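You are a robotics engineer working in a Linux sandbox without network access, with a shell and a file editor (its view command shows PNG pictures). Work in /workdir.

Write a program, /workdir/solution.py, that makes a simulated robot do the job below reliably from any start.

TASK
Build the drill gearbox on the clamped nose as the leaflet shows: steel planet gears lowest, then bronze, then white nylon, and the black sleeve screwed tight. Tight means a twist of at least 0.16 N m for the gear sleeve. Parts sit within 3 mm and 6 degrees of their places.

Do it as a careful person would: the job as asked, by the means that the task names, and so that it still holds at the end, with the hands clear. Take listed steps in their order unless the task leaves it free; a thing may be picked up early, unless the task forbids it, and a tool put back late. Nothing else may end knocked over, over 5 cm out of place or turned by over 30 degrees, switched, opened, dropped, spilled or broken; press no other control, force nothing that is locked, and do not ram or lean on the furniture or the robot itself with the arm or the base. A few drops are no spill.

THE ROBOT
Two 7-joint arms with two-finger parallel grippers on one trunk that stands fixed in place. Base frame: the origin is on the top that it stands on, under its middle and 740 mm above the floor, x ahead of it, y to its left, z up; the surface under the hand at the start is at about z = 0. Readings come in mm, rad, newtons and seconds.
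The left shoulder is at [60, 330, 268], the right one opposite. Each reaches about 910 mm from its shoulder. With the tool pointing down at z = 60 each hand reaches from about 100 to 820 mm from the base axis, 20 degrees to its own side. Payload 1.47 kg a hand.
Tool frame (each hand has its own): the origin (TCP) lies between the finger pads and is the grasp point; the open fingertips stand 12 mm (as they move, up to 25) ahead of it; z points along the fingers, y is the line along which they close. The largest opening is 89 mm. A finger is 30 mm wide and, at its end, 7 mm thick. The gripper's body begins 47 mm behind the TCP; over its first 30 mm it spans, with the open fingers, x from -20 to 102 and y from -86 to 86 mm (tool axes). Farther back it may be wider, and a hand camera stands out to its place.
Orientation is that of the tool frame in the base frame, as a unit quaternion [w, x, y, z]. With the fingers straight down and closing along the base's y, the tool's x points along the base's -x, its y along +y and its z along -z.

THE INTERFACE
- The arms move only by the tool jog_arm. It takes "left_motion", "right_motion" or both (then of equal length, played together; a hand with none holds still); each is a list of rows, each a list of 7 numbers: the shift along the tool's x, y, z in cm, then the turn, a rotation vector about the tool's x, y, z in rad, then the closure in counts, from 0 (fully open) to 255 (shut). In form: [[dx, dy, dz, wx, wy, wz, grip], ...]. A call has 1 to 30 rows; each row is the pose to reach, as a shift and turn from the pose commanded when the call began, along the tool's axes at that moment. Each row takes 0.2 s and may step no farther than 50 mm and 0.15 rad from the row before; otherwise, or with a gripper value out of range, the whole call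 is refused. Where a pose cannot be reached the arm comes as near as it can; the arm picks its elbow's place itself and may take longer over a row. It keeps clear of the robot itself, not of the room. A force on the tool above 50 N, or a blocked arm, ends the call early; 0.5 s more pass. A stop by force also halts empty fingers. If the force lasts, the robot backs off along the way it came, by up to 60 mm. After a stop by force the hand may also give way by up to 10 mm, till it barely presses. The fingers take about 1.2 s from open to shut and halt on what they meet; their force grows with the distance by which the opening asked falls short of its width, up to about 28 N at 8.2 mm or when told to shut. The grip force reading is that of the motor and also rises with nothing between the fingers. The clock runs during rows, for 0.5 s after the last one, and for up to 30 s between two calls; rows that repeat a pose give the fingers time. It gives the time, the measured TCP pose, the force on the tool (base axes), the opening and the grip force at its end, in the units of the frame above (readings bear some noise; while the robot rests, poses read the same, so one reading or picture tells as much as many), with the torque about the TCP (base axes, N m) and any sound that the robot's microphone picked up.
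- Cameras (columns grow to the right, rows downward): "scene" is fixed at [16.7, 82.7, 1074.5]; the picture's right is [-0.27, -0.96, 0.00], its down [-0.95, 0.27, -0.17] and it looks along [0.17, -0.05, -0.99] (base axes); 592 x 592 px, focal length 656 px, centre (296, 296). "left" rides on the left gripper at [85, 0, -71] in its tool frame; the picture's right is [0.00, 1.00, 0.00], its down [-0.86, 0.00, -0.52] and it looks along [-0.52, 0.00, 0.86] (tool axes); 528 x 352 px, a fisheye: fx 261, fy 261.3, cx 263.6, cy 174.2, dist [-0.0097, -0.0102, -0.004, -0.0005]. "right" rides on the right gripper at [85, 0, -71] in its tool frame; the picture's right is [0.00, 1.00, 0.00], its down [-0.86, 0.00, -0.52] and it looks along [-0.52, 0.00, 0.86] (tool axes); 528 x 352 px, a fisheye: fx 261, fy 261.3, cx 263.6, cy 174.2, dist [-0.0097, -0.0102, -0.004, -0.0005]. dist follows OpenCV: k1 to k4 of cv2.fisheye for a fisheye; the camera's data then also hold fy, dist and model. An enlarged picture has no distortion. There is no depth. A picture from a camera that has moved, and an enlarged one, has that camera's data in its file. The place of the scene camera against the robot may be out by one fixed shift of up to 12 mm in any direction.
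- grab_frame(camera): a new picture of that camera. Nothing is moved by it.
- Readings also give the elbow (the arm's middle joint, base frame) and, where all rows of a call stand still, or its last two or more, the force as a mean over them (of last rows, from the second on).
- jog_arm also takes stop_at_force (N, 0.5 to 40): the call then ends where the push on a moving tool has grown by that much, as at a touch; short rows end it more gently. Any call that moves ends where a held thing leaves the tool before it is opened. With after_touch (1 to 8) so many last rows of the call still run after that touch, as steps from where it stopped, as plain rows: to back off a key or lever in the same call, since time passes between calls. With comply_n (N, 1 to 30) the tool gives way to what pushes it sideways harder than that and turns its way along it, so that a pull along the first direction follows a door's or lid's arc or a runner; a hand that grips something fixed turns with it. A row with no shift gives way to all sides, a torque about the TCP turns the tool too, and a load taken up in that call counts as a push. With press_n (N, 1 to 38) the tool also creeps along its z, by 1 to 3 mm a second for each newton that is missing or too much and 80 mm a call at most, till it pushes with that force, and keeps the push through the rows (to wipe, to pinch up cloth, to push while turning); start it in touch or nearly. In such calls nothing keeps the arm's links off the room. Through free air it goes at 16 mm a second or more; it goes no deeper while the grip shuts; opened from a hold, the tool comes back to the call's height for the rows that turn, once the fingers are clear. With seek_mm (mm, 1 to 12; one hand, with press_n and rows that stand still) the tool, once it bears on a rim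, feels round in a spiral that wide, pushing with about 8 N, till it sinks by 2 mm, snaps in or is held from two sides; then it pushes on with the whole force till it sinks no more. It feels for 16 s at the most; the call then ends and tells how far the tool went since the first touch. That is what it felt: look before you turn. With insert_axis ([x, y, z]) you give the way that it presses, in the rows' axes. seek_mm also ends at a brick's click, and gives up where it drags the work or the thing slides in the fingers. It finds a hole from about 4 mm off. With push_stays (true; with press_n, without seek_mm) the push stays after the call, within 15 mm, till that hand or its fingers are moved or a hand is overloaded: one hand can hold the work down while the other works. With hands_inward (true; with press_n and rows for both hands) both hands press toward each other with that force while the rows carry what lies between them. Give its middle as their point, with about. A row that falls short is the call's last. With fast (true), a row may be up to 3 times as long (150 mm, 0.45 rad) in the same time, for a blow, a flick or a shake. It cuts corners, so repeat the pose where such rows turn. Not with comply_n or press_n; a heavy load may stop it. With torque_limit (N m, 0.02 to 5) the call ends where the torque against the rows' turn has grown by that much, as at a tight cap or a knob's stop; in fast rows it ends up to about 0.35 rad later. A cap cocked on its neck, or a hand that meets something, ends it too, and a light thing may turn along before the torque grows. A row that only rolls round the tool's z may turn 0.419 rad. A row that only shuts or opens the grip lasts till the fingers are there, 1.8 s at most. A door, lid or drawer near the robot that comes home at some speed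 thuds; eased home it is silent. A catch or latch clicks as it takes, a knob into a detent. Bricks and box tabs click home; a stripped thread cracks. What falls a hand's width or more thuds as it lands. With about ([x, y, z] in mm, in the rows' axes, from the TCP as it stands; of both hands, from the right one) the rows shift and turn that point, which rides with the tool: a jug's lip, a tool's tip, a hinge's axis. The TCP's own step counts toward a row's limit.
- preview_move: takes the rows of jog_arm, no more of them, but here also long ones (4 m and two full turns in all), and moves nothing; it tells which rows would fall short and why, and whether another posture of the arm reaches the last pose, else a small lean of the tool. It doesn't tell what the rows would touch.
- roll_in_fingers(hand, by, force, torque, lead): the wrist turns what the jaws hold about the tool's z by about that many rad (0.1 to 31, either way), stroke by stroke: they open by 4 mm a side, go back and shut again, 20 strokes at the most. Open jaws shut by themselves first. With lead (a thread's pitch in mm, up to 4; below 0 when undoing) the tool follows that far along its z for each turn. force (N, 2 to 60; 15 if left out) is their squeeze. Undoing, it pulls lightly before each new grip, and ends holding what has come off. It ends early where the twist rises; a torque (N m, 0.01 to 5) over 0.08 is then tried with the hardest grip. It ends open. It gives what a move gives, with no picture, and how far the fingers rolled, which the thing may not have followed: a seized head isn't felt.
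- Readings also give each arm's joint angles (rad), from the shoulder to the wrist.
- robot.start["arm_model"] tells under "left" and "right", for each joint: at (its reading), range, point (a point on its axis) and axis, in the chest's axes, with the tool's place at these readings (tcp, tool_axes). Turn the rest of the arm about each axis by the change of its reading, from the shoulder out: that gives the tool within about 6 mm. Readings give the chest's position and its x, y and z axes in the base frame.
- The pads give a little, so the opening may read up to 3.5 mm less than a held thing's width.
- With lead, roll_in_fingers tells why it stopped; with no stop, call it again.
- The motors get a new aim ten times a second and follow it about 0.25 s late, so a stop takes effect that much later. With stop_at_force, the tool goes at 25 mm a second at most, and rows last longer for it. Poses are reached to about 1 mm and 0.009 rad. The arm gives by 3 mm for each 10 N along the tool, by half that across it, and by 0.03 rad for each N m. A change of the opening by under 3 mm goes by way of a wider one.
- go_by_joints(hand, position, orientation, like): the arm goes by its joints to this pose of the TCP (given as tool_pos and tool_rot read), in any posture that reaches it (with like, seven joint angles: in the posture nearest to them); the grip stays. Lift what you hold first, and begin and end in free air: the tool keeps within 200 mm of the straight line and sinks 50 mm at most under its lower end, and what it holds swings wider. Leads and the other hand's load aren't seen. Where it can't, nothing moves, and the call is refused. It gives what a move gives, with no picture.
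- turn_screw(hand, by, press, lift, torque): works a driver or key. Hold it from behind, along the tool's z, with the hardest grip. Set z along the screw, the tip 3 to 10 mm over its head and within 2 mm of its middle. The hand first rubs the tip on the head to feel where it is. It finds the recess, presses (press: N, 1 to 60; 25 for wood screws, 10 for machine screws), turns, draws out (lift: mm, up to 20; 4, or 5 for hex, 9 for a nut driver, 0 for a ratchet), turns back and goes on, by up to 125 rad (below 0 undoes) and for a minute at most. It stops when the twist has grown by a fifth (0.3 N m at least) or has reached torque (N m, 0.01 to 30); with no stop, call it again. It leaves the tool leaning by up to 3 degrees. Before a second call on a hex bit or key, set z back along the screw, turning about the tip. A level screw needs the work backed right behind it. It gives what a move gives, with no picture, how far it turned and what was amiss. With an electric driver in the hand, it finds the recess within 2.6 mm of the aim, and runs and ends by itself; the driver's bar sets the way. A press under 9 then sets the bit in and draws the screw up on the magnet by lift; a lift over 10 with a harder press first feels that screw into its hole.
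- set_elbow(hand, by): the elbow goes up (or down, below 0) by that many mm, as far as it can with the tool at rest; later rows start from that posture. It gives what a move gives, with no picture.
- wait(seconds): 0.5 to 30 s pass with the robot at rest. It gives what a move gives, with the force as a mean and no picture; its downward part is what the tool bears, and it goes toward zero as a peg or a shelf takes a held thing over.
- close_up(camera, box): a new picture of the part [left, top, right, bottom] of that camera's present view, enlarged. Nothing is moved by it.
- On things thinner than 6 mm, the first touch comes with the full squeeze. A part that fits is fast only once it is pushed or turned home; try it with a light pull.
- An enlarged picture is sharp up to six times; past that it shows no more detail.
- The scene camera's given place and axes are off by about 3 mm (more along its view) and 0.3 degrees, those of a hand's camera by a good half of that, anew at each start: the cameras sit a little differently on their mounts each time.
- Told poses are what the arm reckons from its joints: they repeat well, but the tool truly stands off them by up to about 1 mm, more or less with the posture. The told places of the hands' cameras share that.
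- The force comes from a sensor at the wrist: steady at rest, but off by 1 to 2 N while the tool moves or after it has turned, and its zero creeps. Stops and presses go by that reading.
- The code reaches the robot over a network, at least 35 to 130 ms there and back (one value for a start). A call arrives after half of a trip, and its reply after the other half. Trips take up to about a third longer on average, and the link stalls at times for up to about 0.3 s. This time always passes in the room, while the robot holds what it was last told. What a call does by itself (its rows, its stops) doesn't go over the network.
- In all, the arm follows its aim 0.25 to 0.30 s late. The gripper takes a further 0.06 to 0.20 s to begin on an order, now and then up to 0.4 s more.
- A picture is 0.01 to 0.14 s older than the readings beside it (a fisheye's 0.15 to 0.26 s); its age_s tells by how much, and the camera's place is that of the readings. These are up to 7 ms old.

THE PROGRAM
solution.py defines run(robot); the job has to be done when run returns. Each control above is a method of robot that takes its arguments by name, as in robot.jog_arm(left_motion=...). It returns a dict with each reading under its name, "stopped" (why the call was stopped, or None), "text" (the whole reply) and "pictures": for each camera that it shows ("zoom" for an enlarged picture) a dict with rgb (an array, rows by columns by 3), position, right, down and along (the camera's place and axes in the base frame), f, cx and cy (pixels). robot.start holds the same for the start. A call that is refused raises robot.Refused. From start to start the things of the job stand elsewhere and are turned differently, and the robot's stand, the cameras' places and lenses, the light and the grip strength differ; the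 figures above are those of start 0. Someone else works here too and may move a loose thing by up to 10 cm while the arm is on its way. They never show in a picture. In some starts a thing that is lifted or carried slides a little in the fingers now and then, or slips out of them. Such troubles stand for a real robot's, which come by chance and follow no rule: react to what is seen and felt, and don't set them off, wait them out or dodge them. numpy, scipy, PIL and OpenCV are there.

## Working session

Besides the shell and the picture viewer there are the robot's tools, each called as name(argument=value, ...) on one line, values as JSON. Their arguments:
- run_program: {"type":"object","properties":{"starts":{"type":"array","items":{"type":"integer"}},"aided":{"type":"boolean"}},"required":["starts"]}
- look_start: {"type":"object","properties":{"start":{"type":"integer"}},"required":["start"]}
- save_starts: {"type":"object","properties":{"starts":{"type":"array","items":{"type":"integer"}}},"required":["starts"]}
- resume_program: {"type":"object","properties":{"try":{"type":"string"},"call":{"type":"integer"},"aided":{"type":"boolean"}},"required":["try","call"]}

Start 0 reads:
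clock: 0.0
left_tool_pos: [356.1, 532.8, 371.3]
left_tool_rot: [0.0, 0.0, 1.0, 0.0]
left_wrist_force: [0.0, 0.0, 0.0]
left_wrist_torque: [0.0, 0.0, 0.0]
left_gripper_width: 88.8
left_finger_force: 0.0
left_joint angles: [-0.998, -0.415, 0.304, 2.014, 0.12, 1.527, 2.417]
left_elbow: [34.1, 260.8, 556.0]
right_tool_pos: [461.8, 27.6, 286.8]
right_tool_rot: [0.0, 0.0, 1.0, 0.0]
right_wrist_force: [0.0, 0.0, 0.0]
right_wrist_torque: [0.0, 0.0, 0.0]
right_gripper_width: 88.8
right_finger_force: 0.1
right_joint angles: [0.574, 0.208, 0.171, 1.618, -0.037, 1.319, -2.389]
right_elbow: [147.9, -262.0, 543.9]
chest position: [0.1, -0.1, 268.1]
chest axes: [[1.0, 0.0, 0.0], [0.0, 1.0, 0.0], [0.0, 0.0, 1.0]]
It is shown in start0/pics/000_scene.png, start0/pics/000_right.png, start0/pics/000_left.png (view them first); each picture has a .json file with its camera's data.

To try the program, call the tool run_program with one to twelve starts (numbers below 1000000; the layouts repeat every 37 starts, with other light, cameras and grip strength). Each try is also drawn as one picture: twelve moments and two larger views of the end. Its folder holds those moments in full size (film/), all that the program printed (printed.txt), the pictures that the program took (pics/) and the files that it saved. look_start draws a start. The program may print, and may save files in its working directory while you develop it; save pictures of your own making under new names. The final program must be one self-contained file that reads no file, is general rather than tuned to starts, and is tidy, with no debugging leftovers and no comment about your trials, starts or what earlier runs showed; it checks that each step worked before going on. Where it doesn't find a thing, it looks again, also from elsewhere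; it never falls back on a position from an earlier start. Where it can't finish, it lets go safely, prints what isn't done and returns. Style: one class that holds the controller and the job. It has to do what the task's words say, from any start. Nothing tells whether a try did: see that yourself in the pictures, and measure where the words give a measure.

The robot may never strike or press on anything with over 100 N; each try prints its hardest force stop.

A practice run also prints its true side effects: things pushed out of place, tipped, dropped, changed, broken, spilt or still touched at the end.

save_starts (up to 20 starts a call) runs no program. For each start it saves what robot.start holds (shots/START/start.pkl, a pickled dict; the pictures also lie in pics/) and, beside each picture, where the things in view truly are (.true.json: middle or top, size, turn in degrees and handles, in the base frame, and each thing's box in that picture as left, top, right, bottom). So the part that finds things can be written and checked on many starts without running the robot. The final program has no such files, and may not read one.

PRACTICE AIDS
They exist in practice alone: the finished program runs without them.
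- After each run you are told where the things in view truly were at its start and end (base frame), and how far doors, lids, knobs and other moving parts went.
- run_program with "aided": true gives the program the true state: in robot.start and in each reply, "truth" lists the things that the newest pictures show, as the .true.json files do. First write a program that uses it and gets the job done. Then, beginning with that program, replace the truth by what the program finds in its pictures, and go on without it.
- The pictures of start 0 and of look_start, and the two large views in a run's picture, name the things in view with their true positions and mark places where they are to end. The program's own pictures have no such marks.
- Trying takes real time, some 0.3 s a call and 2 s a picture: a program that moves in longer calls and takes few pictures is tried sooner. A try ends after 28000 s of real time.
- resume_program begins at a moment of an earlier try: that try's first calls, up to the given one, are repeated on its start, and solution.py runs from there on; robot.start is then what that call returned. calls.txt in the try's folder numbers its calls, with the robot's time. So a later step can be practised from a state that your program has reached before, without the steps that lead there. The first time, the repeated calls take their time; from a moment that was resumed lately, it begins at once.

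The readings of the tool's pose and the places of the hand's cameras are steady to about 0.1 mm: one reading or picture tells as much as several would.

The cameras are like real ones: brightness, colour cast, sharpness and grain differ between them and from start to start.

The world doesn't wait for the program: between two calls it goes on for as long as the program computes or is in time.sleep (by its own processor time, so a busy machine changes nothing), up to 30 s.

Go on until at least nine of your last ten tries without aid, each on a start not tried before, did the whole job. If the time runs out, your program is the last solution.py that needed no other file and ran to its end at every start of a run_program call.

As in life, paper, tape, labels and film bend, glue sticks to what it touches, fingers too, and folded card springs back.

```bash
cd /workdir; ls -laR . | head -50; cat start0/pics/*.json; nproc; free -g; python3 -V
```

```text
.:
total 16
drwxr-xr-x  4 agent agent 4096 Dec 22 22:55 .
drwxr-xr-x 22 root  root  4096 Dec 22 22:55 ..
drwxr-xr-x  2 agent agent 4096 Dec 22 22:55 pics
drwxr-xr-x  3 agent agent 4096 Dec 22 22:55 start0

./pics:
total 8
drwxr-xr-x 2 agent agent 4096 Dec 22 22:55 .
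drwxr-xr-x 4 agent agent 4096 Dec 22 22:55 ..

./start0:
total 12
drwxr-xr-x 3 agent agent 4096 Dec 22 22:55 .
drwxr-xr-x 4 agent agent 4096 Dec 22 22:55 ..
drwxr-xr-x 2 agent agent 4096 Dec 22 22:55 pics

./start0/pics:
total 1068
drwxr-xr-x 2 agent agent   4096 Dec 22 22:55 .
drwxr-xr-x 3 agent agent   4096 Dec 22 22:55 ..
-rw-r--r-- 1 agent agent    264 Jan  1  1970 000_left.json
-rw-r--r-- 1 agent agent 272279 Jan  1  1970 000_left.png
-rw-r--r-- 1 agent agent    271 Jan  1  1970 000_right.json
-rw-r--r-- 1 agent agent 250649 Jan  1  1970 000_right.png
-rw-r--r-- 1 agent agent    195 Jan  1  1970 000_scene.json
-rw-r--r-- 1 agent agent 540866 Jan  1  1970 000_scene.png
{"position": [271.0, 532.5, 442.4], "right": [-0.0, 1.0, 0.0002], "down": [0.8566, 0.0, 0.5159], "along": [0.5159, 0.0002, -0.8566], "f": 261.0, "cx": 263.6, "cy": 174.2, "fy": 261.3, "dist": [-0.0097, -0.0102, -0.004, -0.0005], "model": "fisheye", "age_s": 0.241}{"position": [376.5, 29.1, 357.1], "right": [0.0007, 1.0, -0.0002], "down": [0.8567, -0.0005, 0.5159], "along": [0.5159, -0.0005, -0.8567], "f": 261.0, "cx": 263.6, "cy": 174.2, "fy": 261.3, "dist": [-0.0097, -0.0102, -0.004, -0.0005], "model": "fisheye", "age_s": 0.224}{"position": [16.7, 82.7, 1074.5], "right": [-0.2723, -0.9622, 0.0], "down": [-0.9479, 0.2683, -0.1716], "along": [0.1651, -0.0467, -0.9852], "f": 656.2, "cx": 296.0, "cy": 296.0, "age_s": 0.026}2
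               total        used        free      shared  buff/cache   available
Mem:               3           0           3           0           0           3
Swap:              0           0           0
Python 3.13.15
```

View /workdir/start0/pics/000_scene.png

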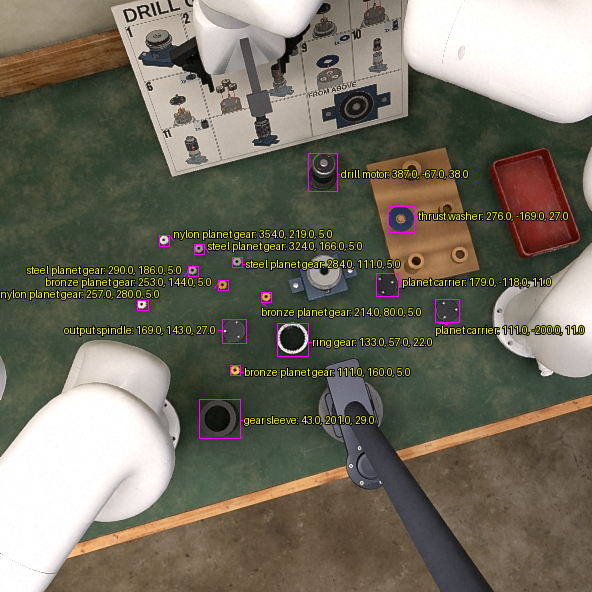

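View /workdir/start0/pics/000_right.png

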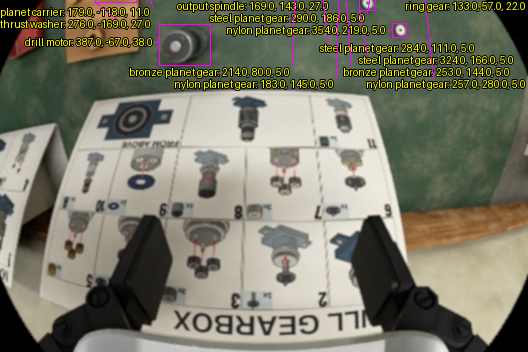

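View /workdir/start0/pics/000_left.png

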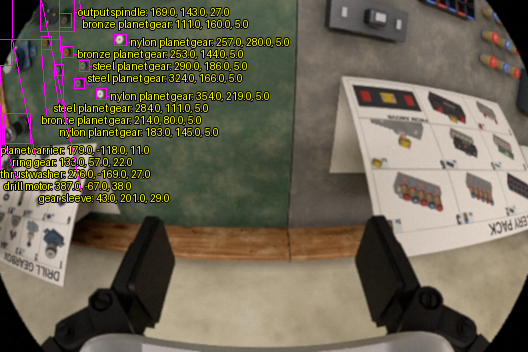

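save_starts(starts=[0,1,2,3,4,5,6,7,8,9,10,11,12,13,14,15,16,17,18,19])

```text
shots/0: start.pkl, pics/000_scene.true.json, pics/000_right.true.json, pics/000_left.true.json
shots/1: start.pkl, pics/000_scene.true.json, pics/000_right.true.json, pics/000_left.true.json
shots/2: start.pkl, pics/000_scene.true.json, pics/000_right.true.json, pics/000_left.true.json
shots/3: start.pkl, pics/000_scene.true.json, pics/000_right.true.json, pics/000_left.true.json
shots/4: start.pkl, pics/000_scene.true.json, pics/000_right.true.json, pics/000_left.true.json
shots/5: start.pkl, pics/000_scene.true.json, pics/000_right.true.json, pics/000_left.true.json
shots/6: start.pkl, pics/000_scene.true.json, pics/000_right.true.json, pics/000_left.true.json
shots/7: start.pkl, pics/000_scene.true.json, pics/000_right.true.json, pics/000_left.true.json
shots/8: start.pkl, pics/000_scene.true.json, pics/000_right.true.json, pics/000_left.true.json
shots/9: start.pkl, pics/000_scene.true.json, pics/000_right.true.json, pics/000_left.true.json
shots/10: start.pkl, pics/000_scene.true.json, pics/000_right.true.json, pics/000_left.true.json
shots/11: start.pkl, pics/000_scene.true.json, pics/000_right.true.json, pics/000_left.true.json
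shots/12: start.pkl, pics/000_scene.true.json, pics/000_right.true.json, pics/000_left.true.json
shots/13: start.pkl, pics/000_scene.true.json, pics/000_right.true.json, pics/000_left.true.json
shots/14: start.pkl, pics/000_scene.true.json, pics/000_right.true.json, pics/000_left.true.json
shots/15: start.pkl, pics/000_scene.true.json, pics/000_right.true.json, pics/000_left.true.json
shots/16: start.pkl, pics/000_scene.true.json, pics/000_right.true.json, pics/000_left.true.json
shots/17: start.pkl, pics/000_scene.true.json, pics/000_right.true.json, pics/000_left.true.json
shots/18: start.pkl, pics/000_scene.true.json, pics/000_right.true.json, pics/000_left.true.json
shots/19: start.pkl, pics/000_scene.true.json, pics/000_right.true.json, pics/000_left.true.json
```

```bash
cd /workdir; ls -R shots | head -30; ls pics | head; cat shots/0/pics/*scene*.true.json 2>/dev/null | head -150; pip list 2>/dev/null
```

```text
shots:
0
1
10
11
12
13
14
15
16
17
18
19
2
3
4
5
6
7
8
9

shots/0:
pics
start.pkl

shots/0/pics:
000_left.json
000_left.png
000_left.true.json
{"time_s": 0.0, "things": [{"name": "output spindle", "centre": [169.0, 143.0, 27.0], "size": [38.0, 38.0, 53.0], "yaw": -38.0, "tilt": 0, "foot_top_z": [0.0, 53.0], "box": [222, 319, 246, 343]}, {"name": "steel planet gear", "centre": [290.0, 186.0, 5.0], "size": [14.0, 13.0, 9.0], "yaw": 80.0, "tilt": 0, "foot_top_z": [0.0, 9.0], "box": [188, 266, 198, 276]}, {"name": "steel planet gear", "centre": [284.0, 111.0, 5.0], "size": [14.0, 13.0, 9.0], "yaw": 76.0, "tilt": 0, "foot_top_z": [0.0, 9.0], "box": [232, 257, 242, 267]}, {"name": "steel planet gear", "centre": [324.0, 166.0, 5.0], "size": [14.0, 13.0, 9.0], "yaw": -68.0, "tilt": 0, "foot_top_z": [0.0, 9.0], "box": [194, 244, 204, 254]}, {"name": "planet carrier",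 "centre": [179.0, -118.0, 11.0], "size": [38.0, 38.0, 21.0], "yaw": 151.0, "tilt": 32, "foot_top_z": [-12.0, 34.0], "box": [376, 273, 398, 296]}, {"name": "bronze planet gear", "centre": [253.0, 144.0, 5.0], "size": [14.0, 13.0, 9.0], "yaw": 51.0, "tilt": 0, "foot_top_z": [0.0, 9.0], "box": [218, 280, 228, 290]}, {"name": "bronze planet gear", "centre": [214.0, 80.0, 5.0], "size": [14.0, 13.0, 9.0], "yaw": 100.0, "tilt": 0, "foot_top_z": [0.0, 9.0], "box": [261, 292, 271, 302]}, {"name": "bronze planet gear", "centre": [111.0, 160.0, 5.0], "size": [14.0, 13.0, 9.0], "yaw": -148.0, "tilt": 0, "foot_top_z": [0.0, 9.0], "box": [230, 365, 240, 375]}, {"name": "planet carrier", "centre": [111.0, -200.0, 11.0], "size": [38.0, 38.0, 21.0], "yaw": 17.0, "tilt": 0, "foot_top_z": [0.0, 21.0], "box": [435, 299, 459, 322]}, {"name": "nylon planet gear", "centre": [354.0, 219.0, 5.0], "size": [14.0, 13.0, 9.0], "yaw": -40.0, "tilt": 0, "foot_top_z": [0.0, 9.0], "box": [159, 235, 169, 246]}, {"name": "nylon planet gear", "centre": [257.0, 280.0, 5.0], "size": [14.0, 13.0, 9.0], "yaw": 151.0, "tilt": 0, "foot_top_z": [0.0, 9.0], "box": [137, 300, 148, 310]}, {"name": "nylon planet gear", "centre": [183.0, 145.0, 5.0], "size": [14.0, 13.0, 9.0], "yaw": -143.0, "tilt": 0, "foot_top_z": [0.0, 9.0]}, {"name": "ring gear", "centre": [133.0, 57.0, 22.0], "size": [49.0, 48.0, 43.0], "yaw": 5.0, "tilt": 0, "foot_top_z": [0.0, 43.0], "box": [277, 323, 308, 356]}, {"name": "thrust washer", "centre": [276.0, -169.0, 27.0], "size": [44.0, 44.0, 2.0], "yaw": 87.0, "tilt": 0, "foot_top_z": [26.0, 28.0], "box": [388, 206, 414, 232]}, {"name": "drill motor", "centre": [387.0, -67.0, 38.0], "size": [49.0, 49.0, 76.0], "yaw": -49.0, "tilt": 0, "foot_top_z": [0.0, 76.0], "box": [308, 153, 337, 191]}, {"name":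 "gear sleeve", "centre": [43.0, 201.0, 29.0], "size": [57.0, 56.0, 58.0], "yaw": 110.0, "tilt": 0, "foot_top_z": [0.0, 58.0], "box": [199, 399, 240, 438]}]}
```

```bash
cd /workdir; cat > tools_show.py <<'E'
import pickle,json,sys,glob
import numpy as np
s=pickle.load(open('shots/0/start.pkl','rb'))
for k,v in s.items():
    if k=='pictures':
        for c,p in v.items(): print(c,{a:(b.shape if a=='rgb' else b) for a,b in p.items()})
    else: print(k,v)
E
python3 tools_show.py; python3 -c "
import cv2,scipy,numpy,PIL; print(cv2.__version__,scipy.__version__,numpy.__version__)"; python3 -c "import torch"; python3 -c "import matplotlib"; python3 -c "import sklearn"; which gcc g++ cc
```

```text
stopped None
text clock: 0.0
left_tool_pos: [356.1, 532.8, 371.3]
left_tool_rot: [0.0, 0.0, 1.0, 0.0]
left_wrist_force: [0.0, 0.0, 0.0]
left_wrist_torque: [0.0, 0.0, 0.0]
left_gripper_width: 88.8
left_finger_force: 0.0
left_joint angles: [-0.998, -0.415, 0.304, 2.014, 0.12, 1.527, 2.417]
left_elbow: [34.1, 260.8, 556.0]
right_tool_pos: [461.8, 27.6, 286.8]
right_tool_rot: [0.0, 0.0, 1.0, 0.0]
right_wrist_force: [0.0, 0.0, 0.0]
right_wrist_torque: [0.0, 0.0, 0.0]
right_gripper_width: 88.8
right_finger_force: 0.1
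right_joint angles: [0.574, 0.208, 0.171, 1.618, -0.037, 1.319, -2.389]
right_elbow: [147.9, -262.0, 543.9]
chest position: [0.1, -0.1, 268.1]
chest axes: [[1.0, 0.0, 0.0], [0.0, 1.0, 0.0], [0.0, 0.0, 1.0]]
clock 0.0
left_tool_pos [356.1, 532.8, 371.3]
left_tool_rot [0.0, 0.0, 1.0, 0.0]
left_wrist_force [0.0, 0.0, 0.0]
left_wrist_torque [0.0, 0.0, 0.0]
left_gripper_width 88.8
left_finger_force 0.0
left_joint angles [-0.998, -0.415, 0.304, 2.014, 0.12, 1.527, 2.417]
left_elbow [34.1, 260.8, 556.0]
right_tool_pos [461.8, 27.6, 286.8]
right_tool_rot [0.0, 0.0, 1.0, 0.0]
right_wrist_force [0.0, 0.0, 0.0]
right_wrist_torque [0.0, 0.0, 0.0]
right_gripper_width 88.8
right_finger_force 0.1
right_joint angles [0.574, 0.208, 0.171, 1.618, -0.037, 1.319, -2.389]
right_elbow [147.9, -262.0, 543.9]
chest position [0.1, -0.1, 268.1]
chest axes [[1.0, 0.0, 0.0], [0.0, 1.0, 0.0], [0.0, 0.0, 1.0]]
scene {'position': array([  16.7,   82.7, 1074.5]), 'right': array([-0.2723, -0.9622,  0.    ]), 'down': array([-0.9479,  0.2683, -0.1716]), 'along': array([ 0.1651, -0.0467, -0.9852]), 'f': 656.2, 'cx': 296.0, 'cy': 296.0, 'age_s': 0.026, 'rgb': (592, 592, 3)}
right {'position': array([376.5,  29.1, 357.1]), 'right': array([ 7.e-04,  1.e+00, -2.e-04]), 'down': array([ 8.567e-01, -5.000e-04,  5.159e-01]), 'along': array([ 5.159e-01, -5.000e-04, -8.567e-01]), 'f': 261.0, 'cx': 263.6, 'cy': 174.2, 'fy': 261.3, 'dist': array([-0.0097, -0.0102, -0.004 , -0.0005]), 'model': 'fisheye', 'age_s': 0.224, 'rgb': (352, 528, 3)}
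left {'position': array([271. , 532.5, 442.4]), 'right': array([-0.e+00,  1.e+00,  2.e-04]), 'down': array([0.8566, 0.    , 0.5159]), 'along': array([ 5.159e-01,  2.000e-04, -8.566e-01]), 'f': 261.0, 'cx': 263.6, 'cy': 174.2, 'fy': 261.3, 'dist': array([-0.0097, -0.0102, -0.004 , -0.0005]), 'model': 'fisheye', 'age_s': 0.241, 'rgb': (352, 528, 3)}
arm_model {'left': {'at': [-0.9985, -0.41521, 0.30456, 2.01341, 0.12113, 1.52646, 2.41815], 'range': [[-3.05433, 3.05433], [-2.02458, 2.05949], [-3.05433, 3.05433], [-0.05236, 3.15905], [-3.05433, 3.05433], [-1.65806, 3.10669], [-3.05433, 3.05433]], 'point': [[60.0, 330.0, 0.0], [60.0, 330.0, 0.0], [-4.0, 230.6, 268.1], [34.0, 260.6, 288.3], [299.2, 482.4, 350.1], [299.2, 482.4, 350.1], [356.1, 532.8, 253.1]], 'axis': [[0.0, 0.0, -1.0], [-0.8407, 0.5416, 0.0], [0.2185, 0.3392, -0.915], [-0.6534, 0.7473, 0.121], [-0.7485, -0.6616, 0.0441], [-0.6623, 0.7493, 0.0002], [0.0, -0.0003, 1.0]], 'slides': [False, False, False, False, False, False, False], 'tcp': [356.1, 532.8, 103.3], 'tool_axes': [[-1.0, -0.0003, 0.0], [-0.0003, 1.0, 0.0003], [0.0, 0.0003, -1.0]]}, 'right': {'at': [0.57491, 0.20752, 0.17191, 1.61844, -0.0363, 1.31895, -2.38936], 'range': [[-3.05433, 3.05433], [-2.02458, 2.05949], [-3.05433, 3.05433], [-0.05236, 3.15905], [-3.05433, 3.05433], [-1.65806, 3.10669], [-3.05433, 3.05433]], 'point': [[60.0, -330.0, 0.0], [60.0, -330.0, 0.0], [110.6, -297.2, 286.8], [148.2, -262.1, 276.1], [406.5, -24.4, 265.7], [406.5, -24.4, 265.7], [461.9, 27.6, 168.7]], 'axis': [[0.0, 0.0, 1.0], [-0.5437, 0.8393, 0.0], [0.1729, 0.112, 0.9786], [-0.6762, 0.7359, 0.0352], [0.7071, 0.6617, -0.2493], [-0.6832, 0.7302, 0.0001], [-0.0001, 0.0, -1.0]], 'slides': [False, False, False, False, False, False, False], 'tcp': [461.9, 27.6, 18.9], 'tool_axes':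 [[-1.0, 0.0001, 0.0001], [0.0001, 1.0, 0.0], [-0.0001, 0.0, -1.0]]}}
4.12.0 1.16.1 2.3.5Traceback (most recent call last):
  File "<string>", line 1, in <module>
    import torch
ModuleNotFoundError: No module named 'torch'
Traceback (most recent call last):
  File "<string>", line 1, in <module>
    import matplotlib
ModuleNotFoundError: No module named 'matplotlib'
Traceback (most recent call last):
  File "<string>", line 1, in <module>
    import sklearn
ModuleNotFoundError: No module named 'sklearn'
which: no gcc in (/usr/local/sbin:/usr/local/bin:/usr/sbin:/usr/bin:/sbin:/bin)
which: no g++ in (/usr/local/sbin:/usr/local/bin:/usr/sbin:/usr/bin:/sbin:/bin)
which: no cc in (/usr/local/sbin:/usr/local/bin:/usr/sbin:/usr/bin:/sbin:/bin)
```

```bash
cd /workdir; python3 - <<'E'
import pickle,numpy as np,cv2
ims=[]
for i in range(12):
    s=pickle.load(open(f'shots/{i}/start.pkl','rb'))
    ims.append(s['pictures']['scene']['rgb'])
    print(i,s['pictures']['scene']['position'],s['pictures']['scene']['f'],s['left_tool_pos'],s['right_tool_pos'])
for k in range(2):
    m=np.vstack([np.hstack(ims[6*k:6*k+3]),np.hstack(ims[6*k+3:6*k+6])])
    cv2.imwrite(f'/tmp/m{k}.png',m[:,:,::-1])
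E
```

```text
0 [  16.7   82.7 1074.5] 656.2 [356.1, 532.8, 371.3] [461.8, 27.6, 286.8]
1 [ -83.3   -2.8 1025.3] 813.3 [453.7, 91.3, 274.2] [386.5, -255.3, 313.1]
2 [-261.4  338.3  761.8] 631.7 [389.9, 38.5, 307.2] [422.0, -291.3, 278.1]
3 [ -69.2  243.4 1190.6] 583.2 [186.0, 710.1, 352.1] [389.3, 41.5, 316.0]
4 [-102.4  593.   777.9] 766.1 [422.1, 349.1, 265.4] [462.7, 22.1, 265.2]
5 [  11.7  111.3 1078.1] 605.2 [358.9, 411.8, 332.2] [391.9, 19.8, 361.9]
6 [-169.2  386.8  876.1] 616.5 [394.8, 304.0, 291.3] [384.2, -77.2, 344.2]
7 [-218.5 -315.3  747.2] 550.1 [374.3, 442.7, 356.8] [388.8, 48.5, 297.7]
8 [  55.2  206.1 1014. ] 788.9 [332.8, 321.1, 357.7] [387.0, -58.7, 325.2]
9 [ -48.2   36.5 1087.4] 548.1 [397.4, 435.5, 301.6] [462.2, -19.2, 363.4]
10 [-272.3 -290.9  668.5] 661.2 [369.0, 417.1, 327.1] [461.8, -26.0, 307.1]
11 [-178.5  263.6  845.7] 671.9 [363.1, 146.4, 319.5] [440.9, -139.3, 292.6]
```

View /tmp/m0.png

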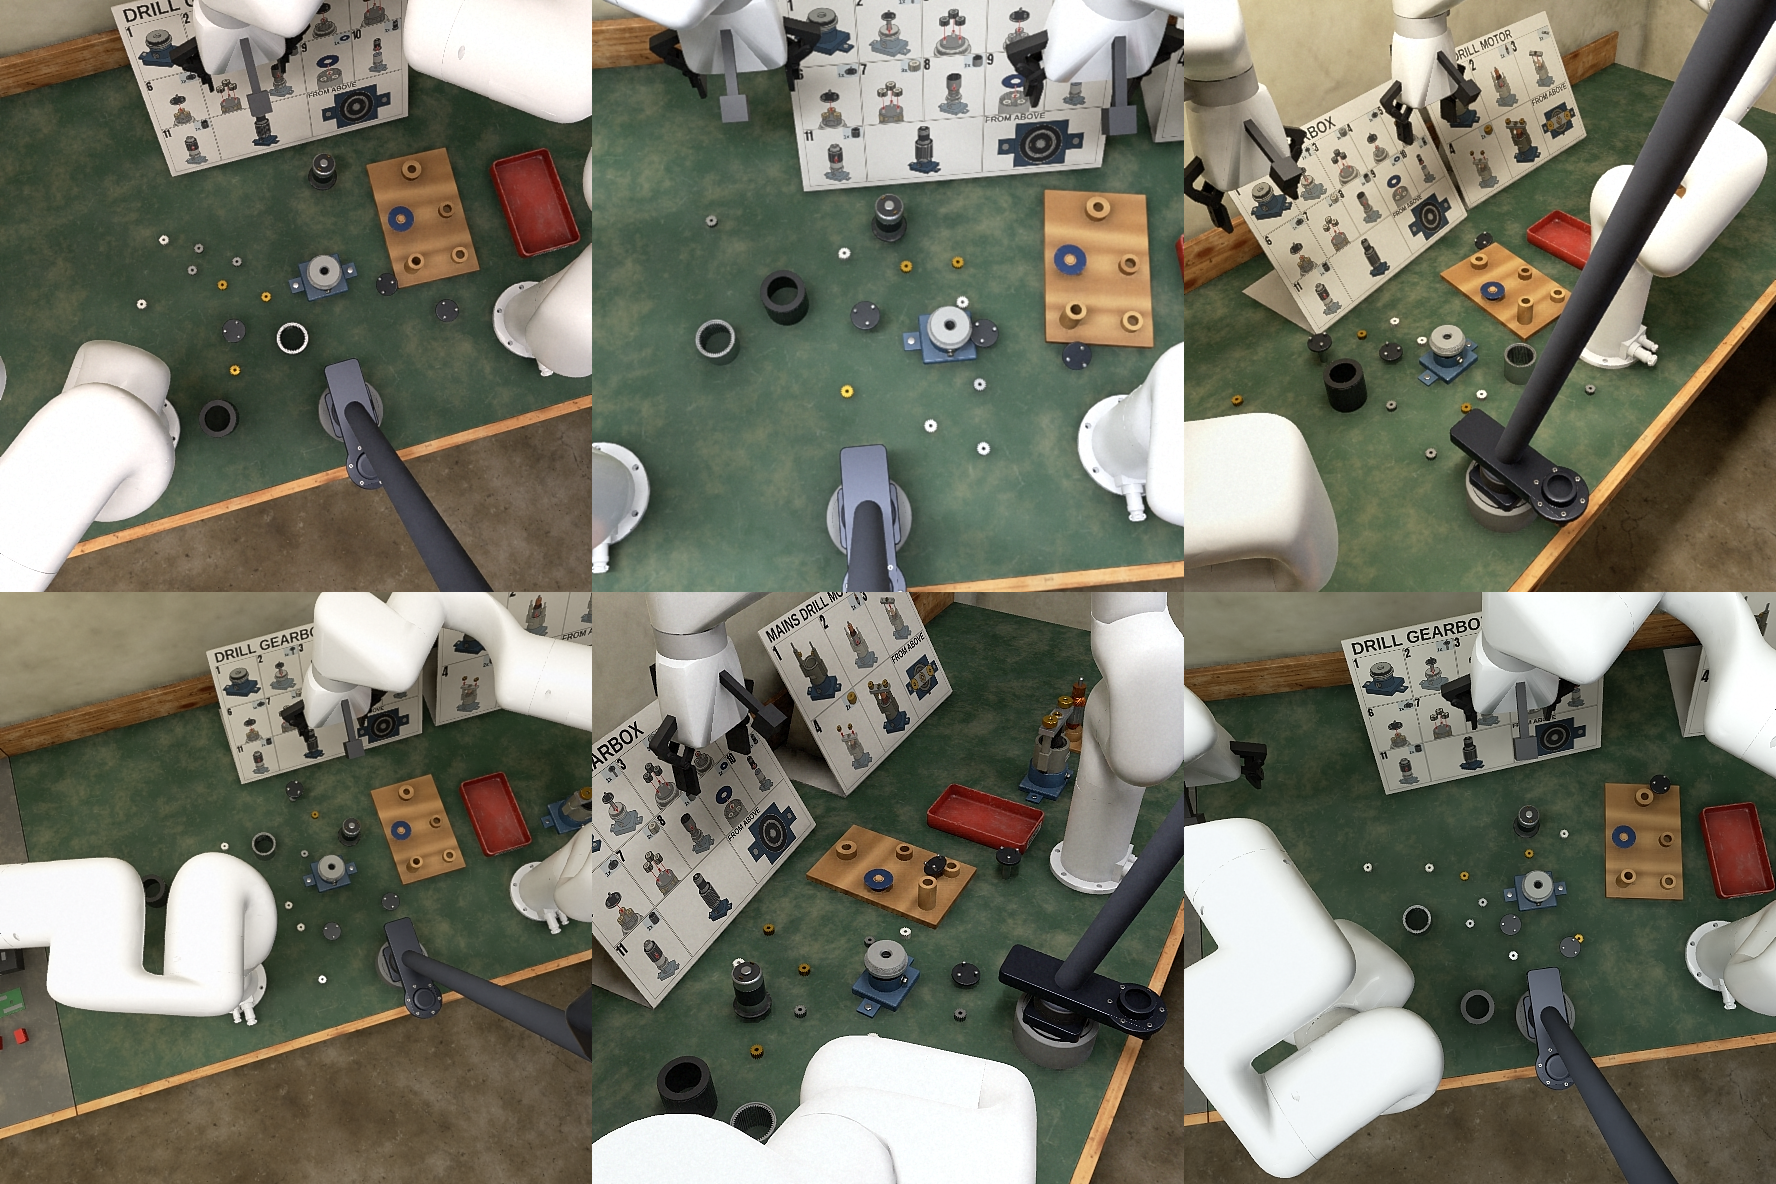

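View /tmp/m1.png

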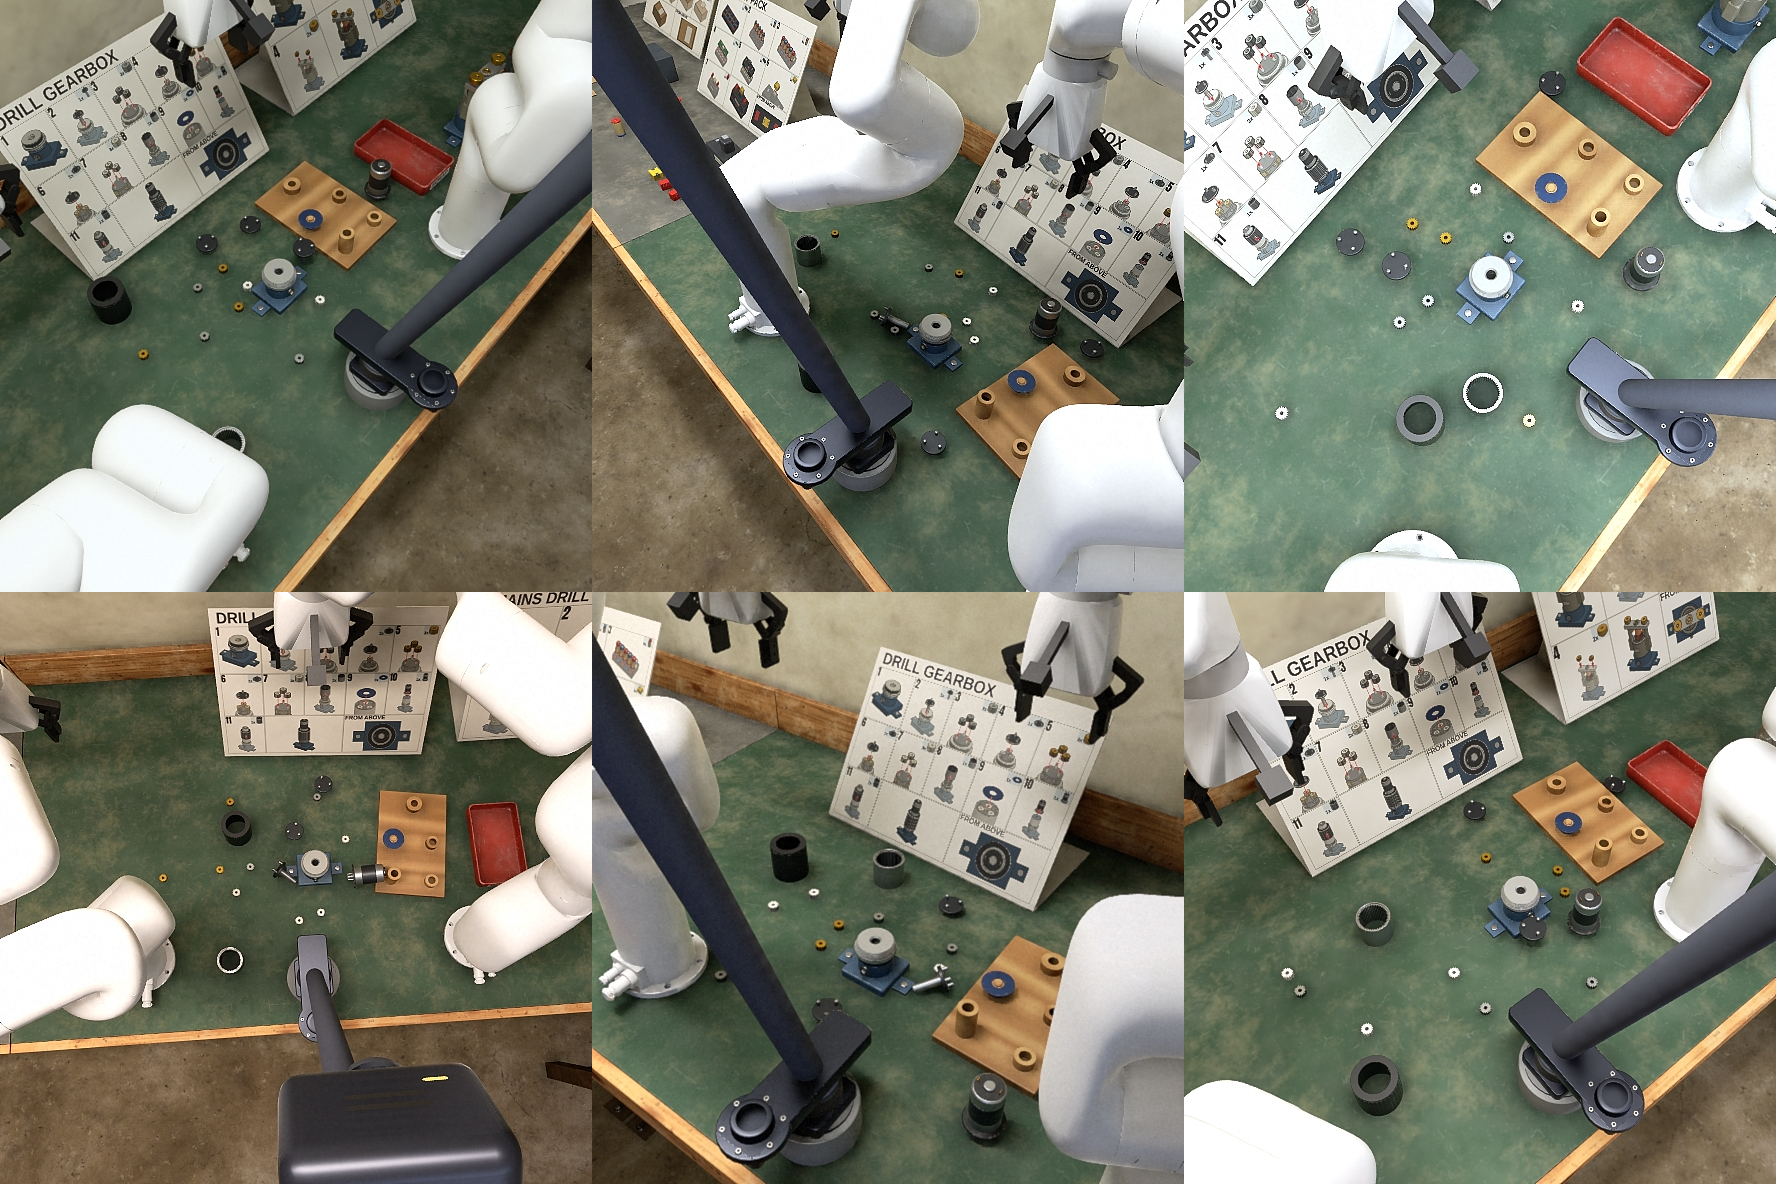

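save_starts(starts=[20,21,22,23,24,25,26,27,28,29,30,31,32,33,34,35,36])

```text
shots/20: start.pkl, pics/000_scene.true.json, pics/000_right.true.json, pics/000_left.true.json
shots/21: start.pkl, pics/000_scene.true.json, pics/000_right.true.json, pics/000_left.true.json
shots/22: start.pkl, pics/000_scene.true.json, pics/000_right.true.json, pics/000_left.true.json
shots/23: start.pkl, pics/000_scene.true.json, pics/000_right.true.json, pics/000_left.true.json
shots/24: start.pkl, pics/000_scene.true.json, pics/000_right.true.json, pics/000_left.true.json
shots/25: start.pkl, pics/000_scene.true.json, pics/000_right.true.json, pics/000_left.true.json
shots/26: start.pkl, pics/000_scene.true.json, pics/000_right.true.json, pics/000_left.true.json
shots/27: start.pkl, pics/000_scene.true.json, pics/000_right.true.json, pics/000_left.true.json
shots/28: start.pkl, pics/000_scene.true.json, pics/000_right.true.json, pics/000_left.true.json
shots/29: start.pkl, pics/000_scene.true.json, pics/000_right.true.json, pics/000_left.true.json
shots/30: start.pkl, pics/000_scene.true.json, pics/000_right.true.json, pics/000_left.true.json
shots/31: start.pkl, pics/000_scene.true.json, pics/000_right.true.json, pics/000_left.true.json
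shots/32: start.pkl, pics/000_scene.true.json, pics/000_right.true.json, pics/000_left.true.json
shots/33: start.pkl, pics/000_scene.true.json, pics/000_right.true.json, pics/000_left.true.json
shots/34: start.pkl, pics/000_scene.true.json, pics/000_right.true.json, pics/000_left.true.json
shots/35: start.pkl, pics/000_scene.true.json, pics/000_right.true.json, pics/000_left.true.json
shots/36: start.pkl, pics/000_scene.true.json, pics/000_right.true.json, pics/000_left.true.json
```

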